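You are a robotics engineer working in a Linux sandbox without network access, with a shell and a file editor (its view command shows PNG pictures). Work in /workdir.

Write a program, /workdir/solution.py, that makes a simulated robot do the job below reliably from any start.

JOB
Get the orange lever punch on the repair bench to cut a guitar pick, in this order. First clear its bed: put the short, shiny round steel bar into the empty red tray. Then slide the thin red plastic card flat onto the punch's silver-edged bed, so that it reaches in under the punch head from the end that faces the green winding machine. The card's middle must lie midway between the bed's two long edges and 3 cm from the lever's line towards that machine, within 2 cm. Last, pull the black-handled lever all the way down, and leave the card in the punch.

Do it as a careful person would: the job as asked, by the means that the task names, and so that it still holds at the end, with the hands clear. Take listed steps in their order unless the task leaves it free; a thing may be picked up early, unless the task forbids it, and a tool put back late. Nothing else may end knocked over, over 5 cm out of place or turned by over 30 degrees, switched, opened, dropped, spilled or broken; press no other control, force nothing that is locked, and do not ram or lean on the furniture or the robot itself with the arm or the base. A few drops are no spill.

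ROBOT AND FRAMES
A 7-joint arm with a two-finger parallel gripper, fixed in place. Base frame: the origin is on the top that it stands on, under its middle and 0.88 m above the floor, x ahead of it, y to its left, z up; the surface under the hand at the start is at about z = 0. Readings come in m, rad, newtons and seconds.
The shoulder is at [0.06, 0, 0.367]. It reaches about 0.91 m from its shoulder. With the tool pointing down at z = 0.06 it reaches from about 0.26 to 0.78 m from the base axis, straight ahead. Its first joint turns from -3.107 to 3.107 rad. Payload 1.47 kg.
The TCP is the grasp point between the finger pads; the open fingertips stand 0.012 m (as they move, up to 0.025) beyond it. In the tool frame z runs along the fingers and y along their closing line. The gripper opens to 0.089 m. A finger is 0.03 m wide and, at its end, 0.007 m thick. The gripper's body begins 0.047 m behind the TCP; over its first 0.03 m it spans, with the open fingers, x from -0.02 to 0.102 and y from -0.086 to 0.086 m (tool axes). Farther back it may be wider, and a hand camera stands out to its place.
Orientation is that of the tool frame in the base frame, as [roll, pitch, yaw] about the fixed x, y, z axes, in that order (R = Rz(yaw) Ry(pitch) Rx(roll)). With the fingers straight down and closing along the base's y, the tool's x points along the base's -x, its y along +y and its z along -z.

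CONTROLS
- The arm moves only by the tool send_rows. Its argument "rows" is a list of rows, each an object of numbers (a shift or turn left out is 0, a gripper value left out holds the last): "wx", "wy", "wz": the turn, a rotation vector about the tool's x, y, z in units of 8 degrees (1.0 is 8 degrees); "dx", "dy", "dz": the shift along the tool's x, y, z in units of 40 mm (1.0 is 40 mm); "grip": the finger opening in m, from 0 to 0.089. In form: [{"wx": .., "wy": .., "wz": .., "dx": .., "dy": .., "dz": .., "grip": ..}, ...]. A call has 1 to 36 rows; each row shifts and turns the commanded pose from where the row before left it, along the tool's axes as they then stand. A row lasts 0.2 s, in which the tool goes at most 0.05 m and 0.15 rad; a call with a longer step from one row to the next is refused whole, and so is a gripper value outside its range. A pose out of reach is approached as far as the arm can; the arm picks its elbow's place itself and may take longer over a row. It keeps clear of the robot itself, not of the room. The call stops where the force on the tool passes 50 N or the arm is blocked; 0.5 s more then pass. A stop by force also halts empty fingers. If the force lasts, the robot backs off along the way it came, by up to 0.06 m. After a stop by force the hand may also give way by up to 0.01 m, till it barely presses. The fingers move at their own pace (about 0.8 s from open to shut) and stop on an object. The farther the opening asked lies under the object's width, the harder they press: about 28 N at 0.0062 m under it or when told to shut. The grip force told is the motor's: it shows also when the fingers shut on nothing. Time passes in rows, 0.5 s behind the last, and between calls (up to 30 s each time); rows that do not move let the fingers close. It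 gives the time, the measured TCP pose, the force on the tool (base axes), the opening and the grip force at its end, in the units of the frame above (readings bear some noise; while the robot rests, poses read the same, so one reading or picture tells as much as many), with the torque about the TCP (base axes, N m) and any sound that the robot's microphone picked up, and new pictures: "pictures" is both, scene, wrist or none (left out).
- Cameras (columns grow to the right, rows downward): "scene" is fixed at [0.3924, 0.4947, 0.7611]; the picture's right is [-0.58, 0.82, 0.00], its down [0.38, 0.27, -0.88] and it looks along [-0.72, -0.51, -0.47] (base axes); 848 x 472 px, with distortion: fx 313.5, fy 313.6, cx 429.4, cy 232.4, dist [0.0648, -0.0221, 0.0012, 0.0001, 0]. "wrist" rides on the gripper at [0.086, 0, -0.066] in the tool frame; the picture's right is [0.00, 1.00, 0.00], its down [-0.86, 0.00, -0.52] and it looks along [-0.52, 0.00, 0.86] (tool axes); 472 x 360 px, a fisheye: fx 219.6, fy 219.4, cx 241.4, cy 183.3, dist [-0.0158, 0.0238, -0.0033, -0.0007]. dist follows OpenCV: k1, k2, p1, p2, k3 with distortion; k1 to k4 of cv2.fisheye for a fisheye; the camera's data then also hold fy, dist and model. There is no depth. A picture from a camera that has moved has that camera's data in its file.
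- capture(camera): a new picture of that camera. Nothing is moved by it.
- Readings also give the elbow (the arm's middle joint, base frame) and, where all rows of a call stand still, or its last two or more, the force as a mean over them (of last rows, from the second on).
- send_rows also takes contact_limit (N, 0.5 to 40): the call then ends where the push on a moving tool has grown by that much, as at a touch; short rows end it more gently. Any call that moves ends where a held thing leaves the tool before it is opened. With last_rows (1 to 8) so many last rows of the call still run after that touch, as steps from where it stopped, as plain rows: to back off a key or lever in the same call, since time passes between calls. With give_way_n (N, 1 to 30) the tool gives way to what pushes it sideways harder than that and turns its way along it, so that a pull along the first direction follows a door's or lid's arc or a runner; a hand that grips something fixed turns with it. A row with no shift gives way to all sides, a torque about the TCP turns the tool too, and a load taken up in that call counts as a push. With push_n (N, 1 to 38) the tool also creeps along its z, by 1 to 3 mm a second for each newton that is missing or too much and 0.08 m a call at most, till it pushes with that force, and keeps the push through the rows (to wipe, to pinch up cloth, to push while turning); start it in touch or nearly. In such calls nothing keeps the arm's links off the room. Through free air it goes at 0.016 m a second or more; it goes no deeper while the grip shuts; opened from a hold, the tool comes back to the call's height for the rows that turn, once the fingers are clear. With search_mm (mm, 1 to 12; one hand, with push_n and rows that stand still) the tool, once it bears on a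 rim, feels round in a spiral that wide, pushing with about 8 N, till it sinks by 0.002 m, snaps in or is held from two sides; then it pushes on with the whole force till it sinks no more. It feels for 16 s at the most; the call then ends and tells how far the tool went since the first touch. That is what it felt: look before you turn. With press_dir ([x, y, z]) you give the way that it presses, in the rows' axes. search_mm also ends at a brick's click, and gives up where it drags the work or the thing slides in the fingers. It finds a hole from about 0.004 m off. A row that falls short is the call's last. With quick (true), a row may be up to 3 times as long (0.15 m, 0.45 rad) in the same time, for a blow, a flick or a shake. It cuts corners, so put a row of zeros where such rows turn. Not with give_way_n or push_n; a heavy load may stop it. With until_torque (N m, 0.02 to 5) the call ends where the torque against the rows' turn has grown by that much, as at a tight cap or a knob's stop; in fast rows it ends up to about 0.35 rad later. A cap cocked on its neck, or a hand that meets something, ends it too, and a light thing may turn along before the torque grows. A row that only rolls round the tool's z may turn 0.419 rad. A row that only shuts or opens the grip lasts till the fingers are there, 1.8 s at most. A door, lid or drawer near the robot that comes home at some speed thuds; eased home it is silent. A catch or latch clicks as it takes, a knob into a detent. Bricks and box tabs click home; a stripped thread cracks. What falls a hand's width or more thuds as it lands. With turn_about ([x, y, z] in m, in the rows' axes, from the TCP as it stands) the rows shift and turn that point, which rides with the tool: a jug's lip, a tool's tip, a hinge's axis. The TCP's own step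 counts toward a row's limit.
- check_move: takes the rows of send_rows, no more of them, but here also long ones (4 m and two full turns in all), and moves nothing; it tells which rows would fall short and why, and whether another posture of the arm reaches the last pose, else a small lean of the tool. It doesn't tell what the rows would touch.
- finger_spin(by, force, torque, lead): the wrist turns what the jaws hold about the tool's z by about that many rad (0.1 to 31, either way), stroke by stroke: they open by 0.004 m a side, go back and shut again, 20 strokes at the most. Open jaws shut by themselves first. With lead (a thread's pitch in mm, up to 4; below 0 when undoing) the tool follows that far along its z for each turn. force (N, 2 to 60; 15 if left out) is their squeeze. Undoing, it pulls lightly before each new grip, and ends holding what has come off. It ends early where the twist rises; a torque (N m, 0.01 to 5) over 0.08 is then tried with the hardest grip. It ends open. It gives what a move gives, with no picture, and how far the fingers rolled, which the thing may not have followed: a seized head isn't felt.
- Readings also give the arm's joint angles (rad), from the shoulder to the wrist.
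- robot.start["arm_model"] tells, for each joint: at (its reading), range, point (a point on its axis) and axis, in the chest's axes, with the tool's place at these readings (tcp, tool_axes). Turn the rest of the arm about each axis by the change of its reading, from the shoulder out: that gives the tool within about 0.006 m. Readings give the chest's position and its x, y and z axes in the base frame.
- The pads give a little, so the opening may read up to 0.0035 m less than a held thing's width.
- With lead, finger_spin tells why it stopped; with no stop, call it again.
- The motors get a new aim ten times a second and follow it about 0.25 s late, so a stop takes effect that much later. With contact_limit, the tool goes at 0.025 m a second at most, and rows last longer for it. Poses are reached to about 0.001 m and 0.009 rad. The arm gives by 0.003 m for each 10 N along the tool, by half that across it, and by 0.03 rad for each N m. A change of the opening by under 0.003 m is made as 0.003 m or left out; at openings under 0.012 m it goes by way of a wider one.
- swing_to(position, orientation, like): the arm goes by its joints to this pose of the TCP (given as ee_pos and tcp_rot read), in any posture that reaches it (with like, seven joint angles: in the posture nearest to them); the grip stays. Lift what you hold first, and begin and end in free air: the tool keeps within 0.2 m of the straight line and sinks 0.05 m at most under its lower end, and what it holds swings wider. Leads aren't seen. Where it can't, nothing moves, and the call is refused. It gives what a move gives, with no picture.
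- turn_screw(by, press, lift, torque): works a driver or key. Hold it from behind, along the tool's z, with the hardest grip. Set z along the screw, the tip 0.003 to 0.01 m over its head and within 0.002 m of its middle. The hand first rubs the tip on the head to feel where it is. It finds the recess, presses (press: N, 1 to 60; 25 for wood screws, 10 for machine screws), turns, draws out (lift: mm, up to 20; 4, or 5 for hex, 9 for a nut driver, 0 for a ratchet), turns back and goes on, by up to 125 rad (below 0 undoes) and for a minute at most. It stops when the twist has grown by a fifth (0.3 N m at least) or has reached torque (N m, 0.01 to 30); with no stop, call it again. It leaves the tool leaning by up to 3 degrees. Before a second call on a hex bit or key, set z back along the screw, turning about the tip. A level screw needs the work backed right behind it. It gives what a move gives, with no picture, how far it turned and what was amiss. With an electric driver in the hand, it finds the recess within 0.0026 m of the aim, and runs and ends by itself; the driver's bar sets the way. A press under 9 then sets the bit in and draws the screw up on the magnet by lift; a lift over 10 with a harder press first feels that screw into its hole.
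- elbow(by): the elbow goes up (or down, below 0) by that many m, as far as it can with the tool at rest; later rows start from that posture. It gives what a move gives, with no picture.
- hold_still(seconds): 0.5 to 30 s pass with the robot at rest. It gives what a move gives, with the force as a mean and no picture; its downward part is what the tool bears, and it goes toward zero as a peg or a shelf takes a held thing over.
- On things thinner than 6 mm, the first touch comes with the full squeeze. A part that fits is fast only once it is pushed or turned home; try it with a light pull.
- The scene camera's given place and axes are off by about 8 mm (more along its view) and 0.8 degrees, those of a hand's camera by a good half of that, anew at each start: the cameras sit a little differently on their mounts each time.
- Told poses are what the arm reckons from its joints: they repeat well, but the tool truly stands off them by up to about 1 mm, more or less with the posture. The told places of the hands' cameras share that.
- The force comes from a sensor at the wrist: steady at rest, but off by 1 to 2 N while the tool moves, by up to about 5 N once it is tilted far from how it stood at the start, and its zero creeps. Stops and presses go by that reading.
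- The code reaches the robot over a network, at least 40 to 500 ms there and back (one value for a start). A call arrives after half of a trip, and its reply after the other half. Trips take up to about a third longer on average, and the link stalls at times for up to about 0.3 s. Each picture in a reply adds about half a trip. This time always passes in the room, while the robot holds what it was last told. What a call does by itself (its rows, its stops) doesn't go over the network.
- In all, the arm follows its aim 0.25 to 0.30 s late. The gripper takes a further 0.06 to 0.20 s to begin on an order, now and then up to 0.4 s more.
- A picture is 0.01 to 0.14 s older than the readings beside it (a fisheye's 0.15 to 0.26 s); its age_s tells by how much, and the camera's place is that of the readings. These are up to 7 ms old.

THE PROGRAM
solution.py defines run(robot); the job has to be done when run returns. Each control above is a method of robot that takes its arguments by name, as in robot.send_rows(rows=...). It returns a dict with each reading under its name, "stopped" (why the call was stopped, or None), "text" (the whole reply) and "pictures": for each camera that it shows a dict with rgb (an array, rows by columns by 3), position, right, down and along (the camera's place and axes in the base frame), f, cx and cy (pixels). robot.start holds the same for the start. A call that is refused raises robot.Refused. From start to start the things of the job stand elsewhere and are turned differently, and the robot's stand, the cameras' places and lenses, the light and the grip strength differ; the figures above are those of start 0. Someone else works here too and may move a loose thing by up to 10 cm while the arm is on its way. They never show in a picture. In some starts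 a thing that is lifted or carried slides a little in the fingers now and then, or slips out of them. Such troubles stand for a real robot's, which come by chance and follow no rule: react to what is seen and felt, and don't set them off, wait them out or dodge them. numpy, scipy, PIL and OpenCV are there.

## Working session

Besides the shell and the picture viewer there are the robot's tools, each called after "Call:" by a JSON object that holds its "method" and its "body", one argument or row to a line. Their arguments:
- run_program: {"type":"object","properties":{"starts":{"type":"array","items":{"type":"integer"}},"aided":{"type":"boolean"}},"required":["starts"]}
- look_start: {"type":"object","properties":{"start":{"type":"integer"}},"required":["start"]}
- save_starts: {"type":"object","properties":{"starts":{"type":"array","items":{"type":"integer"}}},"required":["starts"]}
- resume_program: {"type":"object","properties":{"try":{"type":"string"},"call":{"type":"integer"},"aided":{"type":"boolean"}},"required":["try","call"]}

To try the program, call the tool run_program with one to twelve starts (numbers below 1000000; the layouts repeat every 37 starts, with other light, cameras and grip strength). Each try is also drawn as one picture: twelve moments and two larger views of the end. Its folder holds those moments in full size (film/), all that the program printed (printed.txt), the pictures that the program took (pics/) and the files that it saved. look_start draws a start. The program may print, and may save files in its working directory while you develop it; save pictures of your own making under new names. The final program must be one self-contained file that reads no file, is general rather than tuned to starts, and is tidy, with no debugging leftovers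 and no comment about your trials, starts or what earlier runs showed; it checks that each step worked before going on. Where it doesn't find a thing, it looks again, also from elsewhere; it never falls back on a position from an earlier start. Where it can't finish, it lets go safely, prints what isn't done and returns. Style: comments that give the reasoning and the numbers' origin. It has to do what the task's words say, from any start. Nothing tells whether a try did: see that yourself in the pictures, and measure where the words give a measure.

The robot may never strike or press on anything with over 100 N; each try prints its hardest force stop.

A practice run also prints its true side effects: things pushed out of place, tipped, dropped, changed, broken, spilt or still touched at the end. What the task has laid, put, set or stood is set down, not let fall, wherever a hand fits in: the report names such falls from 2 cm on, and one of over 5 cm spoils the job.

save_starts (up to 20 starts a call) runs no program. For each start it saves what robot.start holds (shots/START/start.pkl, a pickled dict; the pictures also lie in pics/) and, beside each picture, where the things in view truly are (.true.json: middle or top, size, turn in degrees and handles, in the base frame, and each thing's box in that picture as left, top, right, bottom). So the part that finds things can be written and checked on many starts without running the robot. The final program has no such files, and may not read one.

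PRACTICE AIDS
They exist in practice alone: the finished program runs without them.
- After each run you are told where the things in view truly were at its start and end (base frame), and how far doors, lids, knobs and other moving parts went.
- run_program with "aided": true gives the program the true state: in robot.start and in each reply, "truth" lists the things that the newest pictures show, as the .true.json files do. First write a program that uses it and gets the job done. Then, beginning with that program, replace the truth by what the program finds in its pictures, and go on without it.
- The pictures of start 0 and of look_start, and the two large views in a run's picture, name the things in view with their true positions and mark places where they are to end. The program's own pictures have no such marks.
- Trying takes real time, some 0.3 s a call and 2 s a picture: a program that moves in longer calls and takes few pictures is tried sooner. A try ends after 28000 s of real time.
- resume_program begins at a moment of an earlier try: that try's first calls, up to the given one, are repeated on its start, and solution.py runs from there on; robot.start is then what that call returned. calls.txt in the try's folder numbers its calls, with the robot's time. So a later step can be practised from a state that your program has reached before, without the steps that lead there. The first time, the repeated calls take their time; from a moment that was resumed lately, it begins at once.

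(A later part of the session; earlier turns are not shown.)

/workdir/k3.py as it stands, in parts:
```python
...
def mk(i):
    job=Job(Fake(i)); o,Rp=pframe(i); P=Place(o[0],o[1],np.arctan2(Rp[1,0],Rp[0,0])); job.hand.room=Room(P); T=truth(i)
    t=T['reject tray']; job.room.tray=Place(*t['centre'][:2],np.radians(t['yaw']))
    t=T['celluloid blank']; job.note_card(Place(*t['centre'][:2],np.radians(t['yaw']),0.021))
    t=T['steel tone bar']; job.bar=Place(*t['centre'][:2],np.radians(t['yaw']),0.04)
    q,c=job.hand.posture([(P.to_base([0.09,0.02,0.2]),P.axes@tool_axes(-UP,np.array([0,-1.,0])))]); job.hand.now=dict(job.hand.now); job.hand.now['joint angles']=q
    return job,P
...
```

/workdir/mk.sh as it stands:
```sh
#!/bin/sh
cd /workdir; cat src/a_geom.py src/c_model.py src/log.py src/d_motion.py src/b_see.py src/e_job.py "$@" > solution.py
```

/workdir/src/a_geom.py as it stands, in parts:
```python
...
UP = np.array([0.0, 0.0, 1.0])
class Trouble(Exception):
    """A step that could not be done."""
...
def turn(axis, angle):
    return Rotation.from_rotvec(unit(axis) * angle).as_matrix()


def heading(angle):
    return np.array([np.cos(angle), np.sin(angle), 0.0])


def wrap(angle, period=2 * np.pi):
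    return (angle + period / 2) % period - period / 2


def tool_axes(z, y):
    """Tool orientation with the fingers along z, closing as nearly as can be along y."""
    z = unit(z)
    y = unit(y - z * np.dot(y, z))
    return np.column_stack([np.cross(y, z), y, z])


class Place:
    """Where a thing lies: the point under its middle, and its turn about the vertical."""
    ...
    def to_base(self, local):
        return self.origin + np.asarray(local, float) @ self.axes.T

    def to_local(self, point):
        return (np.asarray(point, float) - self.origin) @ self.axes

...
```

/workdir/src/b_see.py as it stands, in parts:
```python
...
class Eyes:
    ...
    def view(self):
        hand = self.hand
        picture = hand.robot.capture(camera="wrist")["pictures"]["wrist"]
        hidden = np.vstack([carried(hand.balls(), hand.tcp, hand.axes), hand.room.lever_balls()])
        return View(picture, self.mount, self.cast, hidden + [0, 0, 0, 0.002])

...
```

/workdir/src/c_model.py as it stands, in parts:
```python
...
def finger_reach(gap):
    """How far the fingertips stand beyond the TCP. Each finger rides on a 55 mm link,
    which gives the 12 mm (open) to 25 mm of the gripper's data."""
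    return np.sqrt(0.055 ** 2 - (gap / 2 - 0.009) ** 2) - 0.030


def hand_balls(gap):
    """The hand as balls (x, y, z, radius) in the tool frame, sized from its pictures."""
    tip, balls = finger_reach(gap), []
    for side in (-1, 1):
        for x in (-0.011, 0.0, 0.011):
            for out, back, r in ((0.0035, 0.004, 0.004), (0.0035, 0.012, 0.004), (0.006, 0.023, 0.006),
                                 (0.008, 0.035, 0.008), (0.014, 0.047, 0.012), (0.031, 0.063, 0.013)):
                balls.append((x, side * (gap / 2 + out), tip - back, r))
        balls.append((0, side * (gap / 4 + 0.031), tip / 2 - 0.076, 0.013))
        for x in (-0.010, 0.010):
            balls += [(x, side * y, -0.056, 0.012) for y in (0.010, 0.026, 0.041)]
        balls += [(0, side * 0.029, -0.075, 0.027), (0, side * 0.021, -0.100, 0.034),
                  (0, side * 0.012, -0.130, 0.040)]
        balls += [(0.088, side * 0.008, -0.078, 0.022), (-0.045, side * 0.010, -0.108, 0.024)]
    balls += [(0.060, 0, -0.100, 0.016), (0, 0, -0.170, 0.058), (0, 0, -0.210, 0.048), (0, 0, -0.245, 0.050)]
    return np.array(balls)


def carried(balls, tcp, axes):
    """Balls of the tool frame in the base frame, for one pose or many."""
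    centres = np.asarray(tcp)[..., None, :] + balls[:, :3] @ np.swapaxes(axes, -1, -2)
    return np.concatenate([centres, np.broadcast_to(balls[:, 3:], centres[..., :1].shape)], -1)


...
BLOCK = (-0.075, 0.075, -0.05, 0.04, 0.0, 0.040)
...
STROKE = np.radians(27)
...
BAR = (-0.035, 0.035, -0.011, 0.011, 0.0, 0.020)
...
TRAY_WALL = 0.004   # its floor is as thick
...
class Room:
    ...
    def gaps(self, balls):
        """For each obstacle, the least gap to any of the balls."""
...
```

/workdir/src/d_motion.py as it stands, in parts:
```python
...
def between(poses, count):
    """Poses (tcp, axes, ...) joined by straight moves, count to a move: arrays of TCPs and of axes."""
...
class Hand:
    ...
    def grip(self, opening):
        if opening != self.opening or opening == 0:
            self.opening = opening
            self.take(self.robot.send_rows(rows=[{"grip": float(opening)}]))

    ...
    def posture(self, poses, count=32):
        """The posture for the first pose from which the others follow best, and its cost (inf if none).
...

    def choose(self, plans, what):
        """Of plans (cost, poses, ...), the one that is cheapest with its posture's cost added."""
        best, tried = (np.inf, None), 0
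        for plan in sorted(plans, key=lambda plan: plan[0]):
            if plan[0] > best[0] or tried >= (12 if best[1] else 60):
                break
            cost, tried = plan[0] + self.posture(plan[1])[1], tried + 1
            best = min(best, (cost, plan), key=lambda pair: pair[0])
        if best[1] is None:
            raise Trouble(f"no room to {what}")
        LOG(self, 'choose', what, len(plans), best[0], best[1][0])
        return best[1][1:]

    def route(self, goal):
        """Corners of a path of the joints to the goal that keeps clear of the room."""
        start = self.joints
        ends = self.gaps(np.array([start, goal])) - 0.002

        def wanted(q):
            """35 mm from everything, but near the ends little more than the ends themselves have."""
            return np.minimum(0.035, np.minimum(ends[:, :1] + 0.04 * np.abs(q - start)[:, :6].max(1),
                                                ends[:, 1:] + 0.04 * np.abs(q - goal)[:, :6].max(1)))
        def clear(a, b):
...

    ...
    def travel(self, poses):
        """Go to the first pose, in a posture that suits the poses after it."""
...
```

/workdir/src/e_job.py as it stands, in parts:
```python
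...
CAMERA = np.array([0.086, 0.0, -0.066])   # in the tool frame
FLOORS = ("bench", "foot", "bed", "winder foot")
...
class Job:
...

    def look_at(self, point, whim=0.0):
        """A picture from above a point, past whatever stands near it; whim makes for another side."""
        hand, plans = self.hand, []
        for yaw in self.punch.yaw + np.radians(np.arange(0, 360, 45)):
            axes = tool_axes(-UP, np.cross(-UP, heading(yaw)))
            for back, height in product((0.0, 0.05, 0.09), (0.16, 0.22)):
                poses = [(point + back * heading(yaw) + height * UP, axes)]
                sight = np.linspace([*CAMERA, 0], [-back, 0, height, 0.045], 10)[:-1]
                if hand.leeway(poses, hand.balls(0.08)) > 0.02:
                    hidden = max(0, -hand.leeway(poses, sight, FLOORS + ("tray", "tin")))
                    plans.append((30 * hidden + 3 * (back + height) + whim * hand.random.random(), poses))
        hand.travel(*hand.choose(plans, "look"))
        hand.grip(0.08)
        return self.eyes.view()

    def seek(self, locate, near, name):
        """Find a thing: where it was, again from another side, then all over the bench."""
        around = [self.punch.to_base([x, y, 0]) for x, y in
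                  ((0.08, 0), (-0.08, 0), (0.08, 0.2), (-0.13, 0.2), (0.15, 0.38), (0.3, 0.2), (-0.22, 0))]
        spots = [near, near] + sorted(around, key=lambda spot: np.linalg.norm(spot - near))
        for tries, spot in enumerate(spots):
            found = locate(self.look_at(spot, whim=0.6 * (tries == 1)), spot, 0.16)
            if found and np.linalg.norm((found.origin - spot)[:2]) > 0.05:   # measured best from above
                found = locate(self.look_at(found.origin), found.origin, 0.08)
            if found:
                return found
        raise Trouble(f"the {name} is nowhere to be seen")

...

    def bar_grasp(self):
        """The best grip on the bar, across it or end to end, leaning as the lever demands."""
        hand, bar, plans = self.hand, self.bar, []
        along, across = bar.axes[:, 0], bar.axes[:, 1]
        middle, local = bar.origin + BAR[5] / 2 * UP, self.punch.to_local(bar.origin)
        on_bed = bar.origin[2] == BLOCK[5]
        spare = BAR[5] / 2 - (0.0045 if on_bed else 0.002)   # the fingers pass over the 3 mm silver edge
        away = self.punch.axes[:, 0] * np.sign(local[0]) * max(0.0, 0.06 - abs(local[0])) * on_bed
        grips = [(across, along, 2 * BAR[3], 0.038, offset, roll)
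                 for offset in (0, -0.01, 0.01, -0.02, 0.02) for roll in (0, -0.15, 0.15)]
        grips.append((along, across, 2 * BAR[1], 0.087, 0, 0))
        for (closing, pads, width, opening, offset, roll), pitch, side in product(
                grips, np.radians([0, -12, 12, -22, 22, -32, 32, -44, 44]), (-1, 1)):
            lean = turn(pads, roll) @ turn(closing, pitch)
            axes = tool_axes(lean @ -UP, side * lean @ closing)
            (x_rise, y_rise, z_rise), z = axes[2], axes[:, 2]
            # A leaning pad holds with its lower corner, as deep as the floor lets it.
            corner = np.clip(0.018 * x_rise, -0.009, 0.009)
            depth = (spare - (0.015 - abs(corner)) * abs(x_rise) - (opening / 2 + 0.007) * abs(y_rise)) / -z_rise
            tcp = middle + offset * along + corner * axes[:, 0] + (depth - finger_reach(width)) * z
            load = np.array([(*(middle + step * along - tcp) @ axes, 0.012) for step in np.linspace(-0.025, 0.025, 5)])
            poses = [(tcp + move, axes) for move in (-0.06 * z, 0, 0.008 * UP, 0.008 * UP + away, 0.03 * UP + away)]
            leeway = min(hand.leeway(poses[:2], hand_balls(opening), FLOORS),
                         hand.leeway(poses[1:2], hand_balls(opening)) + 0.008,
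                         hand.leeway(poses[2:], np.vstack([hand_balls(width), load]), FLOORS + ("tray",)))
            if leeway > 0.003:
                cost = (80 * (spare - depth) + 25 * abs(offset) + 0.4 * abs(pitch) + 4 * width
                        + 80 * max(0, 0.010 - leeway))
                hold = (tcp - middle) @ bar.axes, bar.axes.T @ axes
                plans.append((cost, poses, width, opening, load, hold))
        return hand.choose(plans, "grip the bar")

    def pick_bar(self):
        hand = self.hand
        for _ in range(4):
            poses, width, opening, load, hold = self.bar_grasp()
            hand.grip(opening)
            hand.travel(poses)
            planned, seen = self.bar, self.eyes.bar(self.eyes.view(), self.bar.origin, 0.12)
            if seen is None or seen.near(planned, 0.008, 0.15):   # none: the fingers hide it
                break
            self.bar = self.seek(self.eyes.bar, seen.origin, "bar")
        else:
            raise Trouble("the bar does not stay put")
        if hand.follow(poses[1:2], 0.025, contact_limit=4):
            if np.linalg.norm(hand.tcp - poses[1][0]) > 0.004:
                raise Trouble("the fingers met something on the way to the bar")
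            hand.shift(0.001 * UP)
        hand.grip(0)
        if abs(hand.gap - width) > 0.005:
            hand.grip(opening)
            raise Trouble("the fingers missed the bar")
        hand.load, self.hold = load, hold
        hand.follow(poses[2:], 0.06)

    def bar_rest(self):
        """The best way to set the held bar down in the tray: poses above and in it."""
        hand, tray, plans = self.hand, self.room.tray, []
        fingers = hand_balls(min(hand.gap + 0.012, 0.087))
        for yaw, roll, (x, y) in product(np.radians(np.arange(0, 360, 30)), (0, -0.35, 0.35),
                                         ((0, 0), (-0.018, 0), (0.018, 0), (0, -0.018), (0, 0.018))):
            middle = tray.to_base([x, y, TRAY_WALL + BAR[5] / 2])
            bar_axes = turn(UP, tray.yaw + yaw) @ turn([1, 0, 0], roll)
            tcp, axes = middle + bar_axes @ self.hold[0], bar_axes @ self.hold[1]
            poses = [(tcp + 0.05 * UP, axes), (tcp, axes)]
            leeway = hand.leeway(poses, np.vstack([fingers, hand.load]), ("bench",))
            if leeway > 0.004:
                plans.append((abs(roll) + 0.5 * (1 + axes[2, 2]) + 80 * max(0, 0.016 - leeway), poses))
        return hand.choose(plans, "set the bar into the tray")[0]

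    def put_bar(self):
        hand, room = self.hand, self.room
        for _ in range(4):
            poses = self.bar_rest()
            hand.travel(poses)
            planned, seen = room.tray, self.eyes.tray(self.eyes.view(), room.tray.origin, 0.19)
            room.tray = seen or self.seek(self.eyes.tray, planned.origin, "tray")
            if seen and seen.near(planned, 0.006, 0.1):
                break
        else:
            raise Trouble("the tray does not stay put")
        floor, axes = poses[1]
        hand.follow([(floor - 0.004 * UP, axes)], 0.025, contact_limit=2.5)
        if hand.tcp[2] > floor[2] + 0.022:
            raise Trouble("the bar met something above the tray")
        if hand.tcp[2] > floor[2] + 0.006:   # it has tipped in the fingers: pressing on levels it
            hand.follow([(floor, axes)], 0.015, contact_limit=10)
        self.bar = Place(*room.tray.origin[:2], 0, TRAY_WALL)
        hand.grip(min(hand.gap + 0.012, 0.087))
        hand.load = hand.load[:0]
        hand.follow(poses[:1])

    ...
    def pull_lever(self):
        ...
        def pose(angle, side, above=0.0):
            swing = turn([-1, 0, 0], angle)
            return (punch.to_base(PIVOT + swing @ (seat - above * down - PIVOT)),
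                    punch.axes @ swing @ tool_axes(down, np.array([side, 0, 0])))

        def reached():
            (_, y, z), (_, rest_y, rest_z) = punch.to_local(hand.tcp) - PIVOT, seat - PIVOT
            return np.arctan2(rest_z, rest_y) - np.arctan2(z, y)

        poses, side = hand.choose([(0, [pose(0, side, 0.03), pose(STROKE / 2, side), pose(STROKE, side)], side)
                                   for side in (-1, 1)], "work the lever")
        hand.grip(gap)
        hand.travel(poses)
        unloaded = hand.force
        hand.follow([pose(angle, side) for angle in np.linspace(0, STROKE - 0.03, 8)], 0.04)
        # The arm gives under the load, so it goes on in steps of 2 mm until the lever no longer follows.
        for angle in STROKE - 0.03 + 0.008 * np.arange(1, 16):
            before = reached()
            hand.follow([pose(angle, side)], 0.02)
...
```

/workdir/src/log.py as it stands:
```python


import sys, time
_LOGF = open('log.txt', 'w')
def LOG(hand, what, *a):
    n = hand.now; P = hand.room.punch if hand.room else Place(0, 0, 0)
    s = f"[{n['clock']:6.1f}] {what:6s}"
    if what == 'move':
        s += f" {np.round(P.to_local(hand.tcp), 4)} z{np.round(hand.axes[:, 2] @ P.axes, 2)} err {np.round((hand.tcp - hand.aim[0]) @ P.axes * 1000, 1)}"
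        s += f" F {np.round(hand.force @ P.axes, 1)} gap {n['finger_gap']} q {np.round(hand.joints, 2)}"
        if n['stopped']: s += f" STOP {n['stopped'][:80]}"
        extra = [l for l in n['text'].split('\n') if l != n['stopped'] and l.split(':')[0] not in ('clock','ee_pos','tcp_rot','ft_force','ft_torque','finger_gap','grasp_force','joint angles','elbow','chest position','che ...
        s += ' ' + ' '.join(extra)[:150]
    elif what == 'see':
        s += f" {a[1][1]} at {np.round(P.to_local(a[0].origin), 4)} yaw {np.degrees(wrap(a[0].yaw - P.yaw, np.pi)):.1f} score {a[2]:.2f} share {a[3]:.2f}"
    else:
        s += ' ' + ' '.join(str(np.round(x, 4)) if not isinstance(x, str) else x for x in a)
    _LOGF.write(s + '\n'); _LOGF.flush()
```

View /workdir/v/a.png

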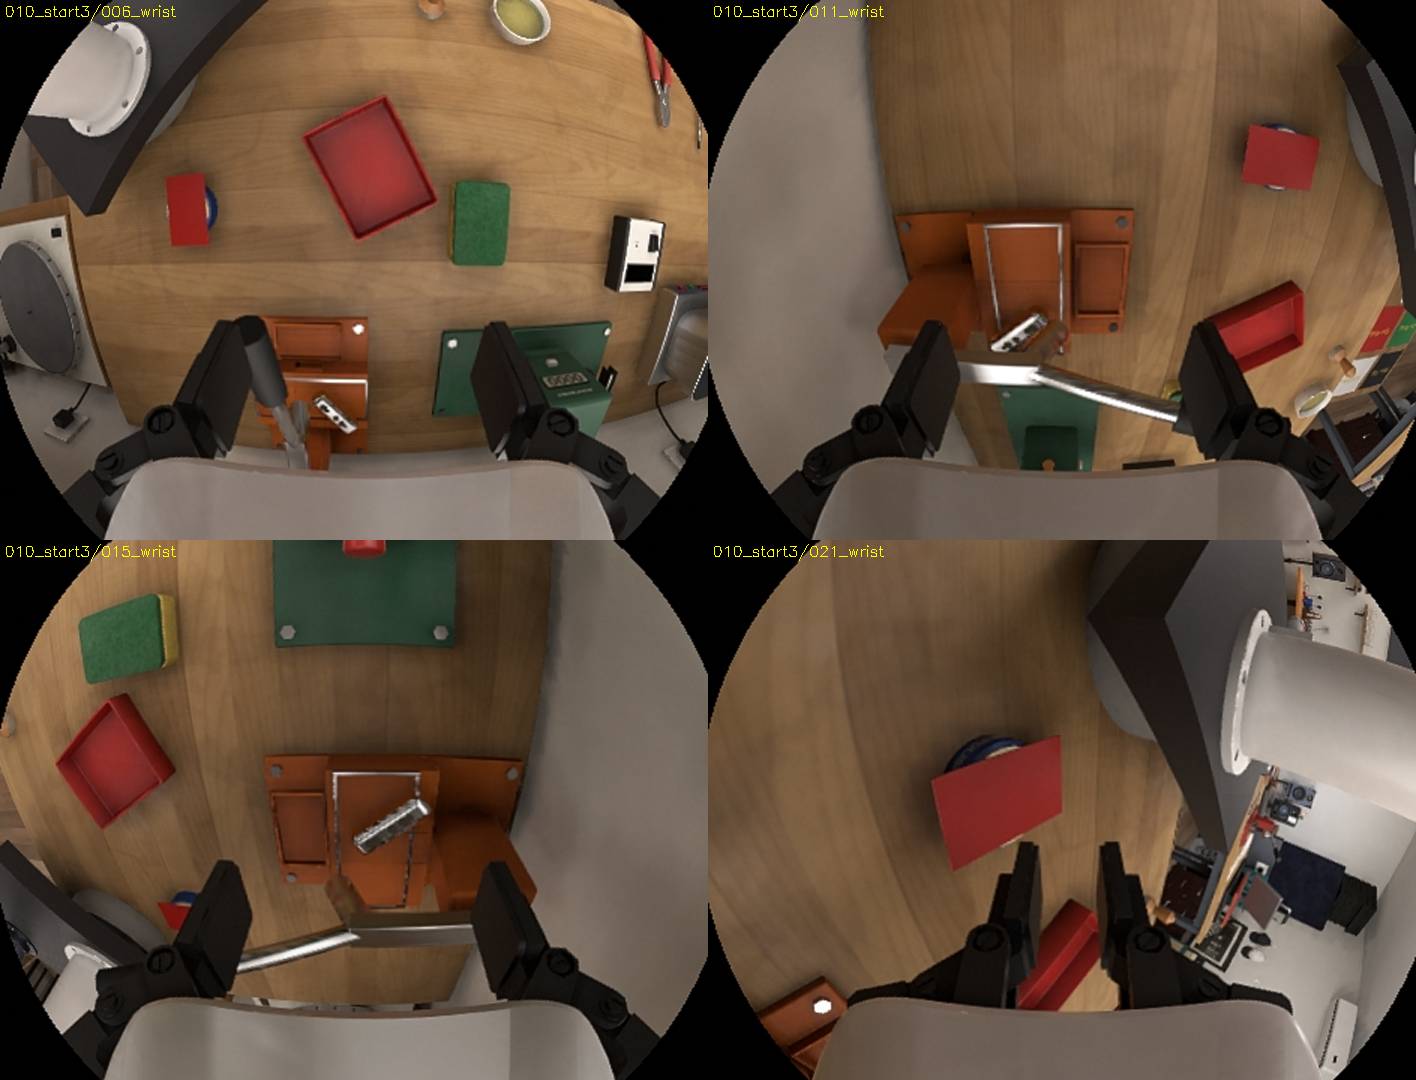

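```bash
cd /workdir && cat > k5.py <<'E'
from k3 import *
def explore(job,P,show=4):
    hand,bar=job.hand,job.bar; along,across=bar.axes[:,0],bar.axes[:,1]; middle=bar.origin+0.011*UP
    res=[]
    for opening in (0.036,):
      C=[];I=[]
      for offset,roll,pitch,side in product((0,-.008,.008,-.016,.016,-.024,.024),np.radians(np.arange(-35,36,7)),np.radians(np.arange(-48,49,8)),(-1,1)):
        lean=turn(along,roll)@turn(across,pitch); axes=tool_axes(lean@-UP,side*lean@across)
        (xr,yr,zr),z=axes[2],axes[:,2]
        corner=np.clip(0.018*xr,-0.009,0.009)
        depth=(0.0075-(0.015-abs(corner))*abs(xr)-(opening/2+0.007)*abs(yr))/-zr
        tcp=middle+offset*along+corner*axes[:,0]+(depth-finger_reach(0.022))*z
        C.append(carried(hand_balls(opening),np.array([tcp-0.06*z,tcp-0.03*z,tcp]),np.array([axes]*3))); I.append((offset,np.degrees(roll),np.degrees(pitch),side,depth))
      g=job.room.gaps(np.array(C)); g['crank']=g['crank']-0.008
      names=[n for n in g if n not in FLOORS+('odds and ends',)]
      G=np.array([g[n].min(1) for n in names]); lee=G.min(0); I=np.array(I)
      cost=80*(0.0075-I[:,4])+25*abs(I[:,0])+0.4*np.radians(abs(I[:,2]))+1000*(lee<0.004)
      for k in np.argsort(cost)[:show]:
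        print('   ',np.round(I[k],4),round(lee[k],4),names[G[:,k].argmin()],round(cost[k],2))
if __name__=='__main__':
  for i in (3,6,9,19,20,21,0,1,29,33):
    job,P=mk(i); print(i,np.round(P.to_local(job.bar.origin)[:2],3),round(np.degrees(wrap(job.bar.yaw-P.yaw,np.pi)))); explore(job,P,3)
E
python k5.py
```

```text
3 [ 0.034 -0.011] -50
    [ 0.0e+00 -2.8e+01  1.6e+01 -1.0e+00 -8.0e-03] 0.0066 lever arm 1.35
    [ 0.0e+00 -2.8e+01  1.6e+01  1.0e+00 -8.0e-03] 0.0066 lever arm 1.35
    [ 1.6e-02 -2.8e+01  0.0e+00 -1.0e+00 -4.8e-03] 0.004 lever arm 1.38
6 [ 0.038 -0.018] -60
    [ 0.0e+00  3.5e+01  0.0e+00 -1.0e+00 -8.3e-03] 0.009 lever arm 1.27
    [ 0.0e+00  3.5e+01  0.0e+00  1.0e+00 -8.3e-03] 0.009 lever arm 1.27
    [ 0.0e+00  2.8e+01 -1.6e+01 -1.0e+00 -8.0e-03] 0.0084 lever arm 1.35
9 [ 0.036 -0.015] 65
    [ 0.0e+00  1.4e+01  4.8e+01  1.0e+00 -4.4e-03] 0.0048 punch head 1.29
    [ 0.0e+00  1.4e+01  4.8e+01 -1.0e+00 -4.4e-03] 0.0048 punch head 1.29
    [ 8.0e-03  1.4e+01  4.0e+01 -1.0e+00 -3.1e-03] 0.0046 lever rod 1.33
19 [ 0.039 -0.018] -57
    [ 0.0e+00  2.8e+01 -8.0e+00 -1.0e+00 -6.6e-03] 0.0044 lever arm 1.19
    [ 0.0e+00  2.8e+01 -8.0e+00  1.0e+00 -6.6e-03] 0.0044 lever arm 1.19
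    [ 0.0e+00  3.5e+01  0.0e+00  1.0e+00 -8.3e-03] 0.0095 lever arm 1.27
20 [ 0.042 -0.017] 63
    [ 1.6e-02  0.0e+00  4.8e+01 -1.0e+00  4.5e-03] 0.0051 punch head 0.97
    [1.6e-02 0.0e+00 4.8e+01 1.0e+00 4.5e-03] 0.0051 punch head 0.97
    [ 2.4e-02  0.0e+00  4.0e+01 -1.0e+00  4.8e-03] 0.0061 punch head 1.1
21 [ 0.033 -0.02 ] -54
    [ 0.0e+00  2.8e+01 -1.6e+01  1.0e+00 -8.0e-03] 0.0045 lever arm 1.35
    [ 0.0e+00  2.8e+01 -1.6e+01 -1.0e+00 -8.0e-03] 0.0045 lever arm 1.35
    [-8.0e-03  3.5e+01  0.0e+00 -1.0e+00 -8.3e-03] 0.0046 lever rod 1.47
0 [0.033 0.015] 53
    [ 8.0e-03  0.0e+00  4.0e+01 -1.0e+00  4.8e-03] 0.0042 punch head 0.7
    [8.0e-03 0.0e+00 4.0e+01 1.0e+00 4.8e-03] 0.0042 punch head 0.7
    [ 8.0e-03  0.0e+00  4.8e+01 -1.0e+00  4.5e-03] 0.0071 punch head 0.77
1 [ 0.046 -0.021] 80
    [ 8.0e-03  2.8e+01  0.0e+00 -1.0e+00 -4.8e-03] 0.0093 lever arm 1.18
    [ 8.0e-03  2.8e+01  0.0e+00  1.0e+00 -4.8e-03] 0.0093 lever arm 1.18
    [ 0.0e+00  2.8e+01  8.0e+00  1.0e+00 -6.6e-03] 0.0111 lever arm 1.19
29 [0.036 0.007] 66
    [ 1.6e-02  0.0e+00  4.8e+01 -1.0e+00  4.5e-03] 0.0071 punch head 0.97
    [1.6e-02 0.0e+00 4.8e+01 1.0e+00 4.5e-03] 0.0071 punch head 0.97
    [ 0.0e+00  1.4e+01  4.0e+01 -1.0e+00 -3.1e-03] 0.0049 punch head 1.13
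33 [ 0.047 -0.019] -52
    [ 0.0e+00 -2.8e+01  0.0e+00 -1.0e+00 -4.8e-03] 0.0058 lever arm 0.98
    [ 0.0e+00 -2.1e+01  1.6e+01  1.0e+00 -4.6e-03] 0.0072 column 1.08
    [ 0.0e+00 -2.1e+01  1.6e+01 -1.0e+00 -4.6e-03] 0.0072 column 1.08
```

```bash
cd /workdir && python - <<'E'
import re
s=open('src/d_motion.py').read()
a=s.index('    def choose(self'); b=s.index('    def route(self')
s=s[:a]+'''    def choose(self, options, plan, what):
        """The cheapest plan for the options (cost, ...). plan(...) gives None or (more cost, poses, ...);
        the posture's cost comes on top. Options are tried by their cost, as long as they can win."""
        best, tried = (np.inf, None), 0
        for cost, *option in sorted(options, key=lambda option: option[0]):
            if cost > best[0] or tried >= (25 if best[1] else 80):
                break
            more, *result = plan(*option) or (np.inf,)
            if cost + more < best[0]:
                cost, tried = cost + more + self.posture(result[0])[1], tried + 1
                best = min(best, (cost, result), key=lambda pair: pair[0])
                if best[1] is result: chosen = option # LOG
        if best[1] is None:
            raise Trouble(f"no room to {what}")
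        LOG(self, 'choose', what, best[0], *chosen)
        return best[1]

'''+s[b:]
open('src/d_motion.py','w').write(s)

s=open('src/e_job.py').read()
a=s.index('    def look_at(self'); b=s.index('    def seek(self')
s=s[:a]+'''    def look_at(self, point, whim=0.0):
        """A picture from above a point, past whatever stands near it; whim makes for another side."""
        hand = self.hand

        def plan(yaw, back, height):
            side = heading(self.punch.yaw + yaw)
            poses = [(point + back * side + height * UP, tool_axes(-UP, np.cross(-UP, side)))]
            sight = np.linspace([*CAMERA, 0], [-back, 0, height, 0.045], 10)[:-1]
            if hand.leeway(poses, hand.balls(0.08)) > 0.02:
                return 30 * max(0, -hand.leeway(poses, sight, FLOORS + ("tray", "tin"))), poses

        options = [(3 * (back + height) + whim * hand.random.random(), yaw, back, height) for yaw, back, height
                   in product(np.radians(np.arange(0, 360, 45)), (0.0, 0.05, 0.09), (0.16, 0.22))]
        hand.travel(*hand.choose(options, plan, "look"))
        hand.grip(0.08)
        return self.eyes.view()

'''+s[b:]
a=s.index('    def bar_grasp(self'); b=s.index('    def pick_bar(self')
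s=s[:a]+'''    def bar_grasp(self):
        """The best grip on the bar, across it or end to end, leaning as the lever demands. Where the
        hand cannot be square to the bar it is twisted against it, and the pads turn the bar as they shut."""
        hand, bar = self.hand, self.bar
        local, on_bed = self.punch.to_local(bar.origin), bar.origin[2] == BLOCK[5]
        spare = BAR[5] / 2 - (0.0045 if on_bed else 0.002)   # the fingers pass over the 3 mm silver edge

        def plan(endwise, twist, offset, roll, pitch, side):
            held = turn(UP, bar.yaw + twist)
            closing, pads = (held[:, 0], held[:, 1]) if endwise else (held[:, 1], held[:, 0])
            width = 2 * BAR[1 if endwise else 3]
            opening = 0.087 if endwise else width / np.cos(twist) + 0.03 * np.tan(abs(twist)) + 0.016
            lean = turn(pads, roll) @ turn(closing, pitch)
            axes = tool_axes(lean @ -UP, side * lean @ closing)
            (x_rise, y_rise, z_rise), z = axes[2], axes[:, 2]
            # A leaning pad holds with its lower corner, as deep as the floor lets it.
            corner = np.clip(0.018 * x_rise, -0.009, 0.009)
            depth = (spare - (0.015 - abs(corner)) * abs(x_rise) - (opening / 2 + 0.007) * abs(y_rise)) / -z_rise
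            spot = bar.to_base([offset, 0, BAR[5] / 2])
            tcp, middle = spot + corner * axes[:, 0] + (depth - finger_reach(width)) * z, spot - offset * held[:, 0]
            load = np.array([(*(middle + x * held[:, 0] - tcp) @ axes, 0.012) for x in np.linspace(-0.025, 0.025, 5)])
            end = np.sign(local[0] - 0.03 * z @ self.punch.axes[:, 0])   # out from under the lever, the way it leans
            away = on_bed * end * max(0.0, 0.06 - end * local[0]) * self.punch.axes[:, 0]
            poses = [(tcp + move, axes) for move in (-0.06 * z, 0, 0.008 * UP, 0.008 * UP + away, 0.03 * UP + away)]
            leeway = hand.leeway(poses[:2], hand_balls(opening), FLOORS)
            if leeway > 0.003 and depth > 0.001:
                leeway = min(leeway, hand.leeway(poses[1:2], hand_balls(opening)) + 0.008,
                             hand.leeway(poses[2:], np.vstack([hand_balls(width), load]), FLOORS + ("tray",)))
                if leeway > 0.003:
                    return (80 * (max(0, spare - depth) + max(0, 0.010 - leeway)), poses, width, opening, load,
                            ((tcp - middle) @ held, held.T @ axes))

        grips = [(False, *grip) for grip in product(np.radians([0, -15, 15, -30, 30, -45, 45]),
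                                                    (0, -0.01, 0.01, -0.02, 0.02), (0, -0.12, 0.12))]
        grips += [(True, twist, 0, 0) for twist in np.radians([0, -6, 6, -12, 12])]
        options = [(0.3 * endwise + (2.0 if endwise else 0.5) * abs(twist) + 20 * abs(offset) + 2 * abs(roll)
                    + 0.4 * abs(pitch), endwise, twist, offset, roll, pitch, side)
                   for (endwise, twist, offset, roll), pitch, side
                   in product(grips, np.radians([0, -12, 12, -22, 22, -32, 32, -44, 44, -56, 56]), (-1, 1))]
        return hand.choose(options, plan, "grip the bar")

'''+s[b:]
a=s.index('    def bar_rest(self'); b=s.index('    def put_bar(self')
s=s[:a]+'''    def bar_rest(self):
        """The best way to set the held bar down in the tray, which may lie under the handle: poses above and in it."""
        hand, tray = self.hand, self.room.tray
        balls = np.vstack([hand_balls(hand.gap + 0.010), hand.load])

        def plan(yaw, roll, x, y, slant):
            bar_axes = turn(UP, tray.yaw + yaw) @ turn([1, 0, 0], roll)
            axes = bar_axes @ self.hold[1]
            tcp = tray.to_base([x, y, TRAY_WALL + BAR[5] / 2]) + bar_axes @ self.hold[0]
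            poses = [(tcp + 0.045 * (UP - slant * axes[:, 2] * [1, 1, 0]), axes), (tcp, axes)]
            leeway = hand.leeway(poses, balls, ("bench",))
            # A rolled finger may come to the floor before the bar does; 4 mm are no fall.
            if leeway > 0.004 and hand.leeway(poses[1:], balls) > 0.0:
                return 0.5 * (1 + axes[2, 2]) + 80 * max(0, 0.014 - leeway), poses

        options = [(0.5 * abs(roll) + 4 * np.hypot(x, y) + 0.1 * slant, yaw, roll, x, y, slant)
                   for yaw, roll, x, y, slant in product(np.radians(np.arange(0, 360, 15)), np.arange(-4, 5) * 0.2,
                                                         (0, -0.018, 0.018), (0, -0.018, 0.018), (0, 1))]
        return hand.choose(options, plan, "set the bar into the tray")[0]

'''+s[b:]
s=s.replace('''        poses, side = hand.choose([(0, [pose(0, side, 0.03), pose(STROKE / 2, side), pose(STROKE, side)], side)
                                   for side in (-1, 1)], "work the lever")''','''        def plan(side):
            return 0, [pose(0, side, 0.03), pose(STROKE / 2, side), pose(STROKE, side)], side

        poses, side = hand.choose([(0, -1), (0, 1)], plan, "work the lever")''')
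open('src/e_job.py','w').write(s)

s=open('k3.py').read()
s=s[:s.index("if __name__")]+'''if __name__=='__main__':
  def LOG(hand,what,*a): hand.last=' '.join(f'{float(x):.2f}' if abs(x)>0.05 else f'{float(x):.3f}' if x else '0' for x in a[1:])
  for i in (map(int,sys.argv[1:]) if sys.argv[1:] else range(37)):
    job,P=mk(i); hand=job.hand; t=time.time()
    out=f"{i:2d} bar {np.degrees(wrap(job.bar.yaw-P.yaw,np.pi)):4.0f}"
    try:
        poses,width,opening,load,hold=job.bar_grasp()
        out+=f" {hand.last} lee={hand.leeway(poses[:2],hand_balls(opening),FLOORS):.3f} {time.time()-t:.0f}s"
        hand.load,job.hold=load,hold; hand.now['finger_gap']=width; t=time.time()
        poses=job.bar_rest()
        out+=f" | {hand.last} z={np.round(poses[0][1][:,2]@P.axes,2)} lee={hand.leeway(poses,hand.balls(width+0.010),('bench',)):.3f} c={hand.posture(poses)[1]:.2f}"
    except Trouble as e: out+=' '+str(e)
    print(out,f'{time.time()-t:.0f}s',flush=True)
'''
open('k3.py','w').write(s)
E
./mk.sh; (OMP_NUM_THREADS=1 python k3.py $(seq 0 18) > v/o1.txt & OMP_NUM_THREADS=1 python k3.py $(seq 19 36) > v/o2.txt; wait); cat v/o1.txt v/o2.txt
```

```text
 0 bar   53 1.02 0 -0.52 0.010 0 0.38 -1.00 lee=0.016 4s | 0.75 1.31 0 0 0 0 z=[-0.37  0.04 -0.93] lee=0.010 c=0.38 1s
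 1 bar   80 1.12 1.00 0.21 0 0 0.21 -1.00 lee=0.011 3s | 1.20 5.76 0 0 0 0 z=[-0.1  -0.18 -0.98] lee=0.008 c=2.16 2s
 2 bar   86 1.17 1.00 0.21 0 0 0.21 -1.00 lee=0.009 3s | 1.06 3.14 0 0 0 1.00 z=[-0.03 -0.21 -0.98] lee=0.010 c=0.66 1s
 3 bar  -50 1.42 0 0.79 0.020 0 0.21 -1.00 lee=0.007 3s | 0.27 0 0 0 0 0 z=[-0.09  0.19 -0.98] lee=0.018 c=0.29 2s
 4 bar  -14 0.76 0 0.26 0.020 0 0 -1.00 lee=0.009 2s | 0.17 0 0 0 0 0 z=[ 0.  0. -1.] lee=0.018 c=0.18 1s
 5 bar  -14 0.76 0 0.26 0.020 0 0 -1.00 lee=0.008 2s | 2.87 1.57 -0.20 0 0 0 z=[-0.19  0.05 -0.98] lee=0.009 c=0.64 1s
 6 bar  -60 2.24 1.00 -0.21 0 0 0.56 1.00 lee=0.003 3s | 1.23 0 -0.20 0 0 0 z=[-0.35  0.04 -0.94] lee=0.010 c=0.60 1s
 7 bar   87 0.63 1.00 0 0 0 0 1.00 lee=0.006 1s | 1.04 0 0 0 0 0 z=[ 0.  0. -1.] lee=0.010 c=2.13 1s
 8 bar  -90 0.80 1.00 0 0 0 -0.21 1.00 lee=0.008 2s | 1.06 3.14 -0.40 0 0 1.00 z=[-0.57  0.03 -0.82] lee=0.007 c=0.14 4s
 9 bar   65 1.42 0 -0.79 0.020 0 0.21 -1.00 lee=0.006 4s | 0.20 3.14 0 0 0 0 z=[-0.21  0.01 -0.98] lee=0.018 c=0.19 1s
10 bar  -90 0.81 1.00 0 0 0 -0.21 1.00 lee=0.008 2s | 0.66 3.14 -0.20 0 0 0 z=[-0.39 -0.07 -0.92] lee=0.009 c=0.13 5s
11 bar  -36 1.02 0 0.79 -0.020 0 0 1.00 lee=0.008 3s | 1.80 2.62 0.40 0 0 1.00 z=[-0.16 -0.35 -0.92] lee=0.004 c=0.61 4s
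12 bar  -90 0.82 1.00 0 0 0 -0.21 1.00 lee=0.008 2s | 1.02 0.26 -0.20 0 0 0 z=[-0.12  0.38 -0.92] lee=0.007 c=0.29 1s
13 bar   50 0.78 0 -0.52 0.010 0 0.21 -1.00 lee=0.011 2s | 0.63 2.88 0 0 0 0 z=[-0.21 -0.03 -0.98] lee=0.013 c=0.57 1s
14 bar  -90 0.81 1.00 0 0 0 -0.21 1.00 lee=0.008 1s | 1.94 3.14 -0.40 0 0 1.00 z=[-0.34  0.46 -0.82] lee=0.006 c=1.00 4s
15 bar  -90 0.74 1.00 0 0 0 -0.21 1.00 lee=0.009 1s | 0.85 0 0 0 0 1.00 z=[-0.19  0.09 -0.98] lee=0.010 c=0.66 1s
16 bar  -90 0.81 1.00 0 0 0 -0.21 1.00 lee=0.008 2s | 0.68 0 0 0 -0.018 0 z=[-0.04  0.2  -0.98] lee=0.010 c=0.27 1s
17 bar  -90 0.81 1.00 0 0 0 -0.21 1.00 lee=0.008 2s | 0.70 0 -0.20 0 0 0 z=[-0.4   0.01 -0.92] lee=0.009 c=0.18 1s
18 bar  -90 0.81 1.00 0 0 0 -0.21 1.00 lee=0.008 1s | 1.10 3.14 0 0 -0.018 1.00 z=[ 0.21  0.   -0.98] lee=0.009 c=2.17 5s
19 bar  -57 no room to grip the bar 3s
20 bar   63 1.13 0 -0.79 0.010 0 0.21 -1.00 lee=0.007 4s | 1.04 3.14 0 0 0 0 z=[-0.21  0.03 -0.98] lee=0.018 c=1.03 1s
21 bar  -54 no room to grip the bar 3s
22 bar  -14 0.38 0 0.26 0.010 0 0 -1.00 lee=0.010 0s | 0.70 3.14 0 0 0 0 z=[ 0.  0. -1.] lee=0.018 c=1.10 1s
23 bar  -82 0.62 1.00 0 0 0 0.21 -1.00 lee=0.017 1s | 1.26 2.88 0 0 0 1.00 z=[ 0.01 -0.21 -0.98] lee=0.008 c=0.68 5s
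24 bar  -90 0.81 1.00 0 0 0 -0.21 1.00 lee=0.008 2s | 1.29 3.14 -0.40 0 0 1.00 z=[-0.2  -0.54 -0.82] lee=0.007 c=0.38 4s
25 bar   65 0.92 0 -0.79 0.010 0 0.21 -1.00 lee=0.012 3s | 0.20 0 0 0 0 0 z=[-0.21  0.03 -0.98] lee=0.018 c=0.18 1s
26 bar  -90 0.81 1.00 0 0 0 -0.21 1.00 lee=0.008 2s | 1.01 3.14 -0.20 0 -0.018 0 z=[-0.3  -0.26 -0.92] lee=0.006 c=0.19 5s
27 bar  -90 0.81 1.00 0 0 0 -0.21 1.00 lee=0.008 2s | 1.46 3.14 0 0 -0.018 1.00 z=[-0.03 -0.21 -0.98] lee=0.007 c=1.92 5s
28 bar  -90 0.81 1.00 0 0 0 -0.21 1.00 lee=0.008 2s | 2.23 3.14 -0.20 0 -0.018 1.00 z=[ 0.35 -0.19 -0.92] lee=0.006 c=1.30 4s
29 bar   66 1.18 0 -0.79 0.010 0 0.38 -1.00 lee=0.015 4s | 0.85 0 0 0 0 0 z=[-0.33  0.18 -0.93] lee=0.017 c=0.81 1s
30 bar   17 0.57 0 0 0.020 0 0 -1.00 lee=0.010 1s | 0.72 0 0 0 0 0 z=[ 0.  0. -1.] lee=0.018 c=0.80 1s
31 bar  -90 0.81 1.00 0 0 0 -0.21 1.00 lee=0.008 1s | 1.21 3.14 -0.40 0 0 1.00 z=[-0.32 -0.47 -0.82] lee=0.007 c=0.30 4s
32 bar  -90 0.81 1.00 0 0 0 -0.21 1.00 lee=0.008 1s | 0.53 3.14 0 0 0 0 z=[-0.21 -0.02 -0.98] lee=0.010 c=0.18 1s
33 bar  -52 1.02 0 0.79 0.010 0 0.21 -1.00 lee=0.010 2s | 0.70 3.14 0 0 0 0 z=[-0.01 -0.21 -0.98] lee=0.018 c=1.24 1s
34 bar  -90 0.80 1.00 0 0 0 -0.21 1.00 lee=0.008 1s | 2.60 6.02 -0.20 0 0 1.00 z=[ 0.12 -0.38 -0.92] lee=0.007 c=1.77 4s
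35 bar    3 0.25 0 0 -0.010 0 0 1.00 lee=0.011 0s | 2.28 4.71 0.40 0 0 0 z=[-0.12 -0.37 -0.92] lee=0.006 c=1.98 5s
36 bar   62 0.71 0 -0.79 0 0 -0.21 1.00 lee=0.011 2s | 0.74 3.93 0 0.018 0 0 z=[-0.17 -0.12 -0.98] lee=0.013 c=0.63 1s
```

```bash
cd /workdir && cat > k6.py <<'E'
from k3 import *
def LOG(*a): pass
for i in map(int,sys.argv[1:]):
    job,P=mk(i); hand=job.hand; got={}
    def choose(options,plan,what): got['o'],got['p']=options,plan; return None
    hand.choose=choose; job.bar_grasp()
    rec=[]
    def leeway(poses,balls,skip=()):
        g=job.room.gaps(carried(balls,*between(poses,4))); g['crank']=g['crank']-0.008
        g={n:v.min() for n,v in g.items() if n not in skip and n!='odds and ends'}
        rec.append((sorted(g.items(),key=lambda p:p[1])[:3],poses)); return min(g.values())
    hand.leeway=leeway; R=[]
    for c,*o in got['o']:
        rec.clear(); r=got['p'](*o); R.append((min(x[0][0][1]+(0.008 if k==1 else 0) for k,x in enumerate(rec)),o,[[(n,round(v,4)) for n,v in x[0][:2]] for x in rec],r))
    print(i)
    for l,o,r,res in sorted(R,key=lambda r:-r[0])[:8]: print('  ',round(l,4),np.round(o,2),str(r).replace('np.float64',''),hand.posture(res[1])[1] if res else None)
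E
python k6.py 19 21
```

```text
19
   0.0097 [ 0.    0.79 -0.02  0.12 -0.56 -1.  ] [[('column', (0.0097)), ('window sill', (0.0137))]] None
   0.0097 [ 0.    0.79 -0.02  0.12 -0.56  1.  ] [[('column', (0.0097)), ('crank', (0.0126))]] None
   0.0075 [ 0.    0.79 -0.02  0.12 -0.38 -1.  ] [[('column', (0.0075)), ('lever arm', (0.0182))]] None
   0.0075 [ 0.    0.79 -0.02  0.12 -0.38  1.  ] [[('column', (0.0075)), ('crank', (0.0129))]] None
   0.0062 [ 0.    0.79 -0.02  0.12 -0.21 -1.  ] [[('column', (0.0062)), ('lever arm', (0.0074))]] None
   0.0062 [ 0.    0.79 -0.02  0.12 -0.21  1.  ] [[('column', (0.0062)), ('lever arm', (0.013))]] None
   0.0062 [ 0.    0.52  0.02  0.12  0.98 -1.  ] [[('punch head', (0.0062)), ('lever rod', (0.0089))]] None
   0.0062 [0.   0.52 0.02 0.12 0.98 1.  ] [[('punch head', (0.0062)), ('lever arm', (0.0094))]] None
21
   0.0074 [ 0.    0.79 -0.02 -0.12 -0.98 -1.  ] [[('wall', (0.0074)), ('crank', (0.0075))]] None
   0.0074 [ 0.    0.79 -0.02 -0.12 -0.98  1.  ] [[('wall', (0.0074)), ('crank', (0.0075))]] None
   0.0069 [0.   0.26 0.02 0.12 0.98 1.  ] [[('punch head', (0.0069)), ('lever rod', (0.0094))]] None
   0.0064 [ 0.    0.79 -0.02  0.12 -0.56 -1.  ] [[('column', (0.0064)), ('crank', (0.018))]] None
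   0.0061 [ 0.    0.79 -0.02  0.12 -0.56  1.  ] [[('crank', (0.0061)), ('column', (0.0064))]] None
   0.0043 [ 0.    0.79 -0.02  0.12 -0.38 -1.  ] [[('column', (0.0043)), ('lever arm', (0.0176))]] None
   0.0043 [ 0.    0.79 -0.02  0.12 -0.38  1.  ] [[('column', (0.0043)), ('crank', (0.0113))]] None
   0.0036 [ 0.    0.52  0.02  0.12  0.98 -1.  ] [[('punch head', (0.0036)), ('lever arm', (0.0135))]] None
```

```bash
cd /workdir && python - <<'E'
s=open('src/c_model.py').read()
s=s.replace('''        for x in (-0.011, 0.0, 0.011):
            for out, back, r in ((0.0035, 0.004, 0.004), (0.0035, 0.012, 0.004), (0.006, 0.023, 0.006),
                                 (0.008, 0.035, 0.008), (0.014, 0.047, 0.012), (0.031, 0.063, 0.013)):
                balls.append((x, side * (gap / 2 + out), tip - back, r))
''','''        for out, back, r in ((0.0035, 0.004, 0.004), (0.0035, 0.012, 0.004), (0.006, 0.023, 0.006),
                             (0.008, 0.035, 0.008), (0.014, 0.047, 0.012), (0.031, 0.063, 0.013)):
            balls += [(x * min(0.011, 0.019 - r), side * (gap / 2 + out), tip - back, r) for x in (-1, 0, 1)]
''')
open('src/c_model.py','w').write(s)
E
./mk.sh; cat > k7.py <<'E'
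from k3 import *
def LOG(hand,what,*a): hand.last=' '.join(f'{float(x):.2f}' if abs(x)>0.05 else f'{float(x):.3f}' if x else '0' for x in a[1:])
rng=np.random.default_rng(int(sys.argv[1]))
for k in range(20):
    i=rng.integers(37); job,P=mk(i); hand=job.hand; t=time.time()
    u,v,yaw=rng.uniform(-0.055,0.03),rng.uniform(-.022,.022),rng.uniform(-90,90)
    job.bar=Place(*P.to_base([u,v,0])[:2],P.yaw+np.radians(yaw),0.04); out=f'{i} {u:.3f} {v:.3f} {yaw:.0f}: '
    try:
        poses,width,opening,load,hold=job.bar_grasp()
        out+=f" {hand.last} z={np.round(poses[0][1][:,2]@P.axes,2)} lee={hand.leeway(poses[:2],hand_balls(opening),FLOORS):.3f} {time.time()-t:.0f}s"
        hand.load,job.hold=load,hold; hand.now['finger_gap']=width; t=time.time()
        poses=job.bar_rest()
        out+=f" | {hand.last}"
    except Trouble as e: out+=' '+str(e)
    print(out,flush=True)
E
export OMP_NUM_THREADS=1; (python k3.py 1 2 3 6 9 19 20 21 > v/o1.txt; python k7.py 1 >> v/o1.txt) & python k7.py 2 > v/o2.txt; wait; cat v/o1.txt v/o2.txt
```

```text
 1 bar   80 1.12 1.00 0.21 0 0 0.21 -1.00 lee=0.011 3s | 1.20 5.76 0 0 0 0 z=[-0.1  -0.18 -0.98] lee=0.008 c=2.16 2s
 2 bar   86 1.10 1.00 0.21 0 0 0.21 -1.00 lee=0.009 3s | 0.95 3.14 0 0 0 0 z=[-0.03 -0.21 -0.98] lee=0.010 c=2.17 1s
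 3 bar  -50 1.42 0 0.79 0.020 0 0.21 -1.00 lee=0.007 3s | 0.27 0 0 0 0 0 z=[-0.09  0.19 -0.98] lee=0.018 c=0.38 2s
 6 bar  -60 2.24 1.00 -0.21 0 0 0.56 1.00 lee=0.003 3s | 1.23 0 -0.20 0 0 0 z=[-0.35  0.04 -0.94] lee=0.010 c=0.60 1s
 9 bar   65 1.33 0 -0.79 0.020 0 0.21 -1.00 lee=0.010 4s | 0.20 3.14 0 0 0 0 z=[-0.21  0.01 -0.98] lee=0.018 c=0.19 1s
19 bar  -57 no room to grip the bar 3s
20 bar   63 1.13 0 -0.79 0.010 0 0.21 -1.00 lee=0.007 4s | 1.04 3.14 0 0 0 0 z=[-0.21  0.03 -0.98] lee=0.018 c=1.03 1s
21 bar  -54 no room to grip the bar 3s
17 0.026 -0.016 81:  no room to grip the bar
18 -0.028 -0.003 59:  no room to grip the bar
9 -0.008 -0.021 46:  no room to grip the bar
15 -0.009 -0.007 52:  no room to grip the barTraceback (most recent call last):
  File "/workdir/k7.py", line 9, in <module>
    poses,width,opening,load,hold=job.bar_grasp()
                                  ~~~~~~~~~~~~~^^
  File "<string>", line 796, in bar_grasp
  File "<string>", line 383, in choose
  File "<string>", line 256, in LOG
  File "<string>", line 256, in <genexpr>
    return _wrapfunc(a, 'round', decimals=decimals, out=out)
    return _wrapit(obj, method, *args, **kwds)
    result = getattr(arr, method)(*args, **kwds)
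numpy._core._exceptions._UFuncOutputCastingError: Cannot cast ufunc 'multiply' output from dtype('float64') to dtype('bool') with casting rule 'same_kind'
Traceback (most recent call last):
  File "/workdir/k7.py", line 9, in <module>
    poses,width,opening,load,hold=job.bar_grasp()
                                  ~~~~~~~~~~~~~^^
  File "<string>", line 796, in bar_grasp
  File "<string>", line 383, in choose
  File "<string>", line 256, in LOG
  File "<string>", line 256, in <genexpr>
numpy._core._exceptions._UFuncOutputCastingError: Cannot cast ufunc 'multiply' output from dtype('float64') to dtype('bool') with casting rule 'same_kind'
```

```bash
cd /workdir && python - <<'E'
s=open('src/e_job.py').read()
s=s.replace("(opening / 2 + 0.007) * abs(y_rise)) / -z_rise","(width / 2 + 0.009) * abs(y_rise)) / -z_rise")
s=s.replace("(0, -0.01, 0.01, -0.02, 0.02), (0, -0.12, 0.12))]","(0, -0.01, 0.01, -0.02, 0.02), (0, -0.12, 0.12))]")
open('src/e_job.py','w').write(s)
s=open('src/log.py').read()
s=s.replace("str(np.round(x, 4)) if","str(np.round(np.asarray(x, float), 4)) if")
open('src/log.py','w').write(s)
E
./mk.sh; cat > k7.py <<'E'
from k3 import *
def LOG(hand,what,*a): hand.last=a[1]
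job,P=mk(0); hand=job.hand
for v in map(float,sys.argv[1:]):
  print('v',v,' yaw',list(range(-90,90,20)))
  for u in (-0.035,-0.02,-0.005,0.01,0.025,0.035):
    out=f'{u:6.3f} '
    for yaw in range(-90,90,20):
        job.bar=Place(*P.to_base([u,v,0])[:2],P.yaw+np.radians(yaw),0.04)
        try: job.bar_grasp(); out+=f' {hand.last:4.1f}'
        except Trouble as e: out+='   --'
    print(out,flush=True)
E
export OMP_NUM_THREADS=1; (python k3.py 3 6 19 21 > v/o1.txt; python k7.py -0.018 >> v/o1.txt) & python k7.py 0.01 > v/o2.txt; wait; cat v/o1.txt v/o2.txt
```

```text
 3 bar  -50 1.42 0 0.79 0.020 0 0.21 -1.00 lee=0.007 3s | 0.27 0 0 0 0 0 z=[-0.09  0.19 -0.98] lee=0.018 c=0.38 2s
 6 bar  -60 2.24 1.00 -0.21 0 0 0.56 1.00 lee=0.003 3s | 1.23 0 -0.20 0 0 0 z=[-0.35  0.04 -0.94] lee=0.010 c=0.60 1s
19 bar  -57 no room to grip the bar 3s
21 bar  -54 no room to grip the bar 3s
v -0.018  yaw [-90, -70, -50, -30, -10, 10, 30, 50, 70]
v 0.01  yaw [-90, -70, -50, -30, -10, 10, 30, 50, 70]Traceback (most recent call last):
  File "/workdir/k7.py", line 10, in <module>
    try: job.bar_grasp(); out+=f' {hand.last:4.1f}'
                                   ^^^^^^^^^
AttributeError: 'Hand' object has no attribute 'last'
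Traceback (most recent call last):
  File "/workdir/k7.py", line 10, in <module>
    try: job.bar_grasp(); out+=f' {hand.last:4.1f}'
                                   ^^^^^^^^^
AttributeError: 'Hand' object has no attribute 'last'
```

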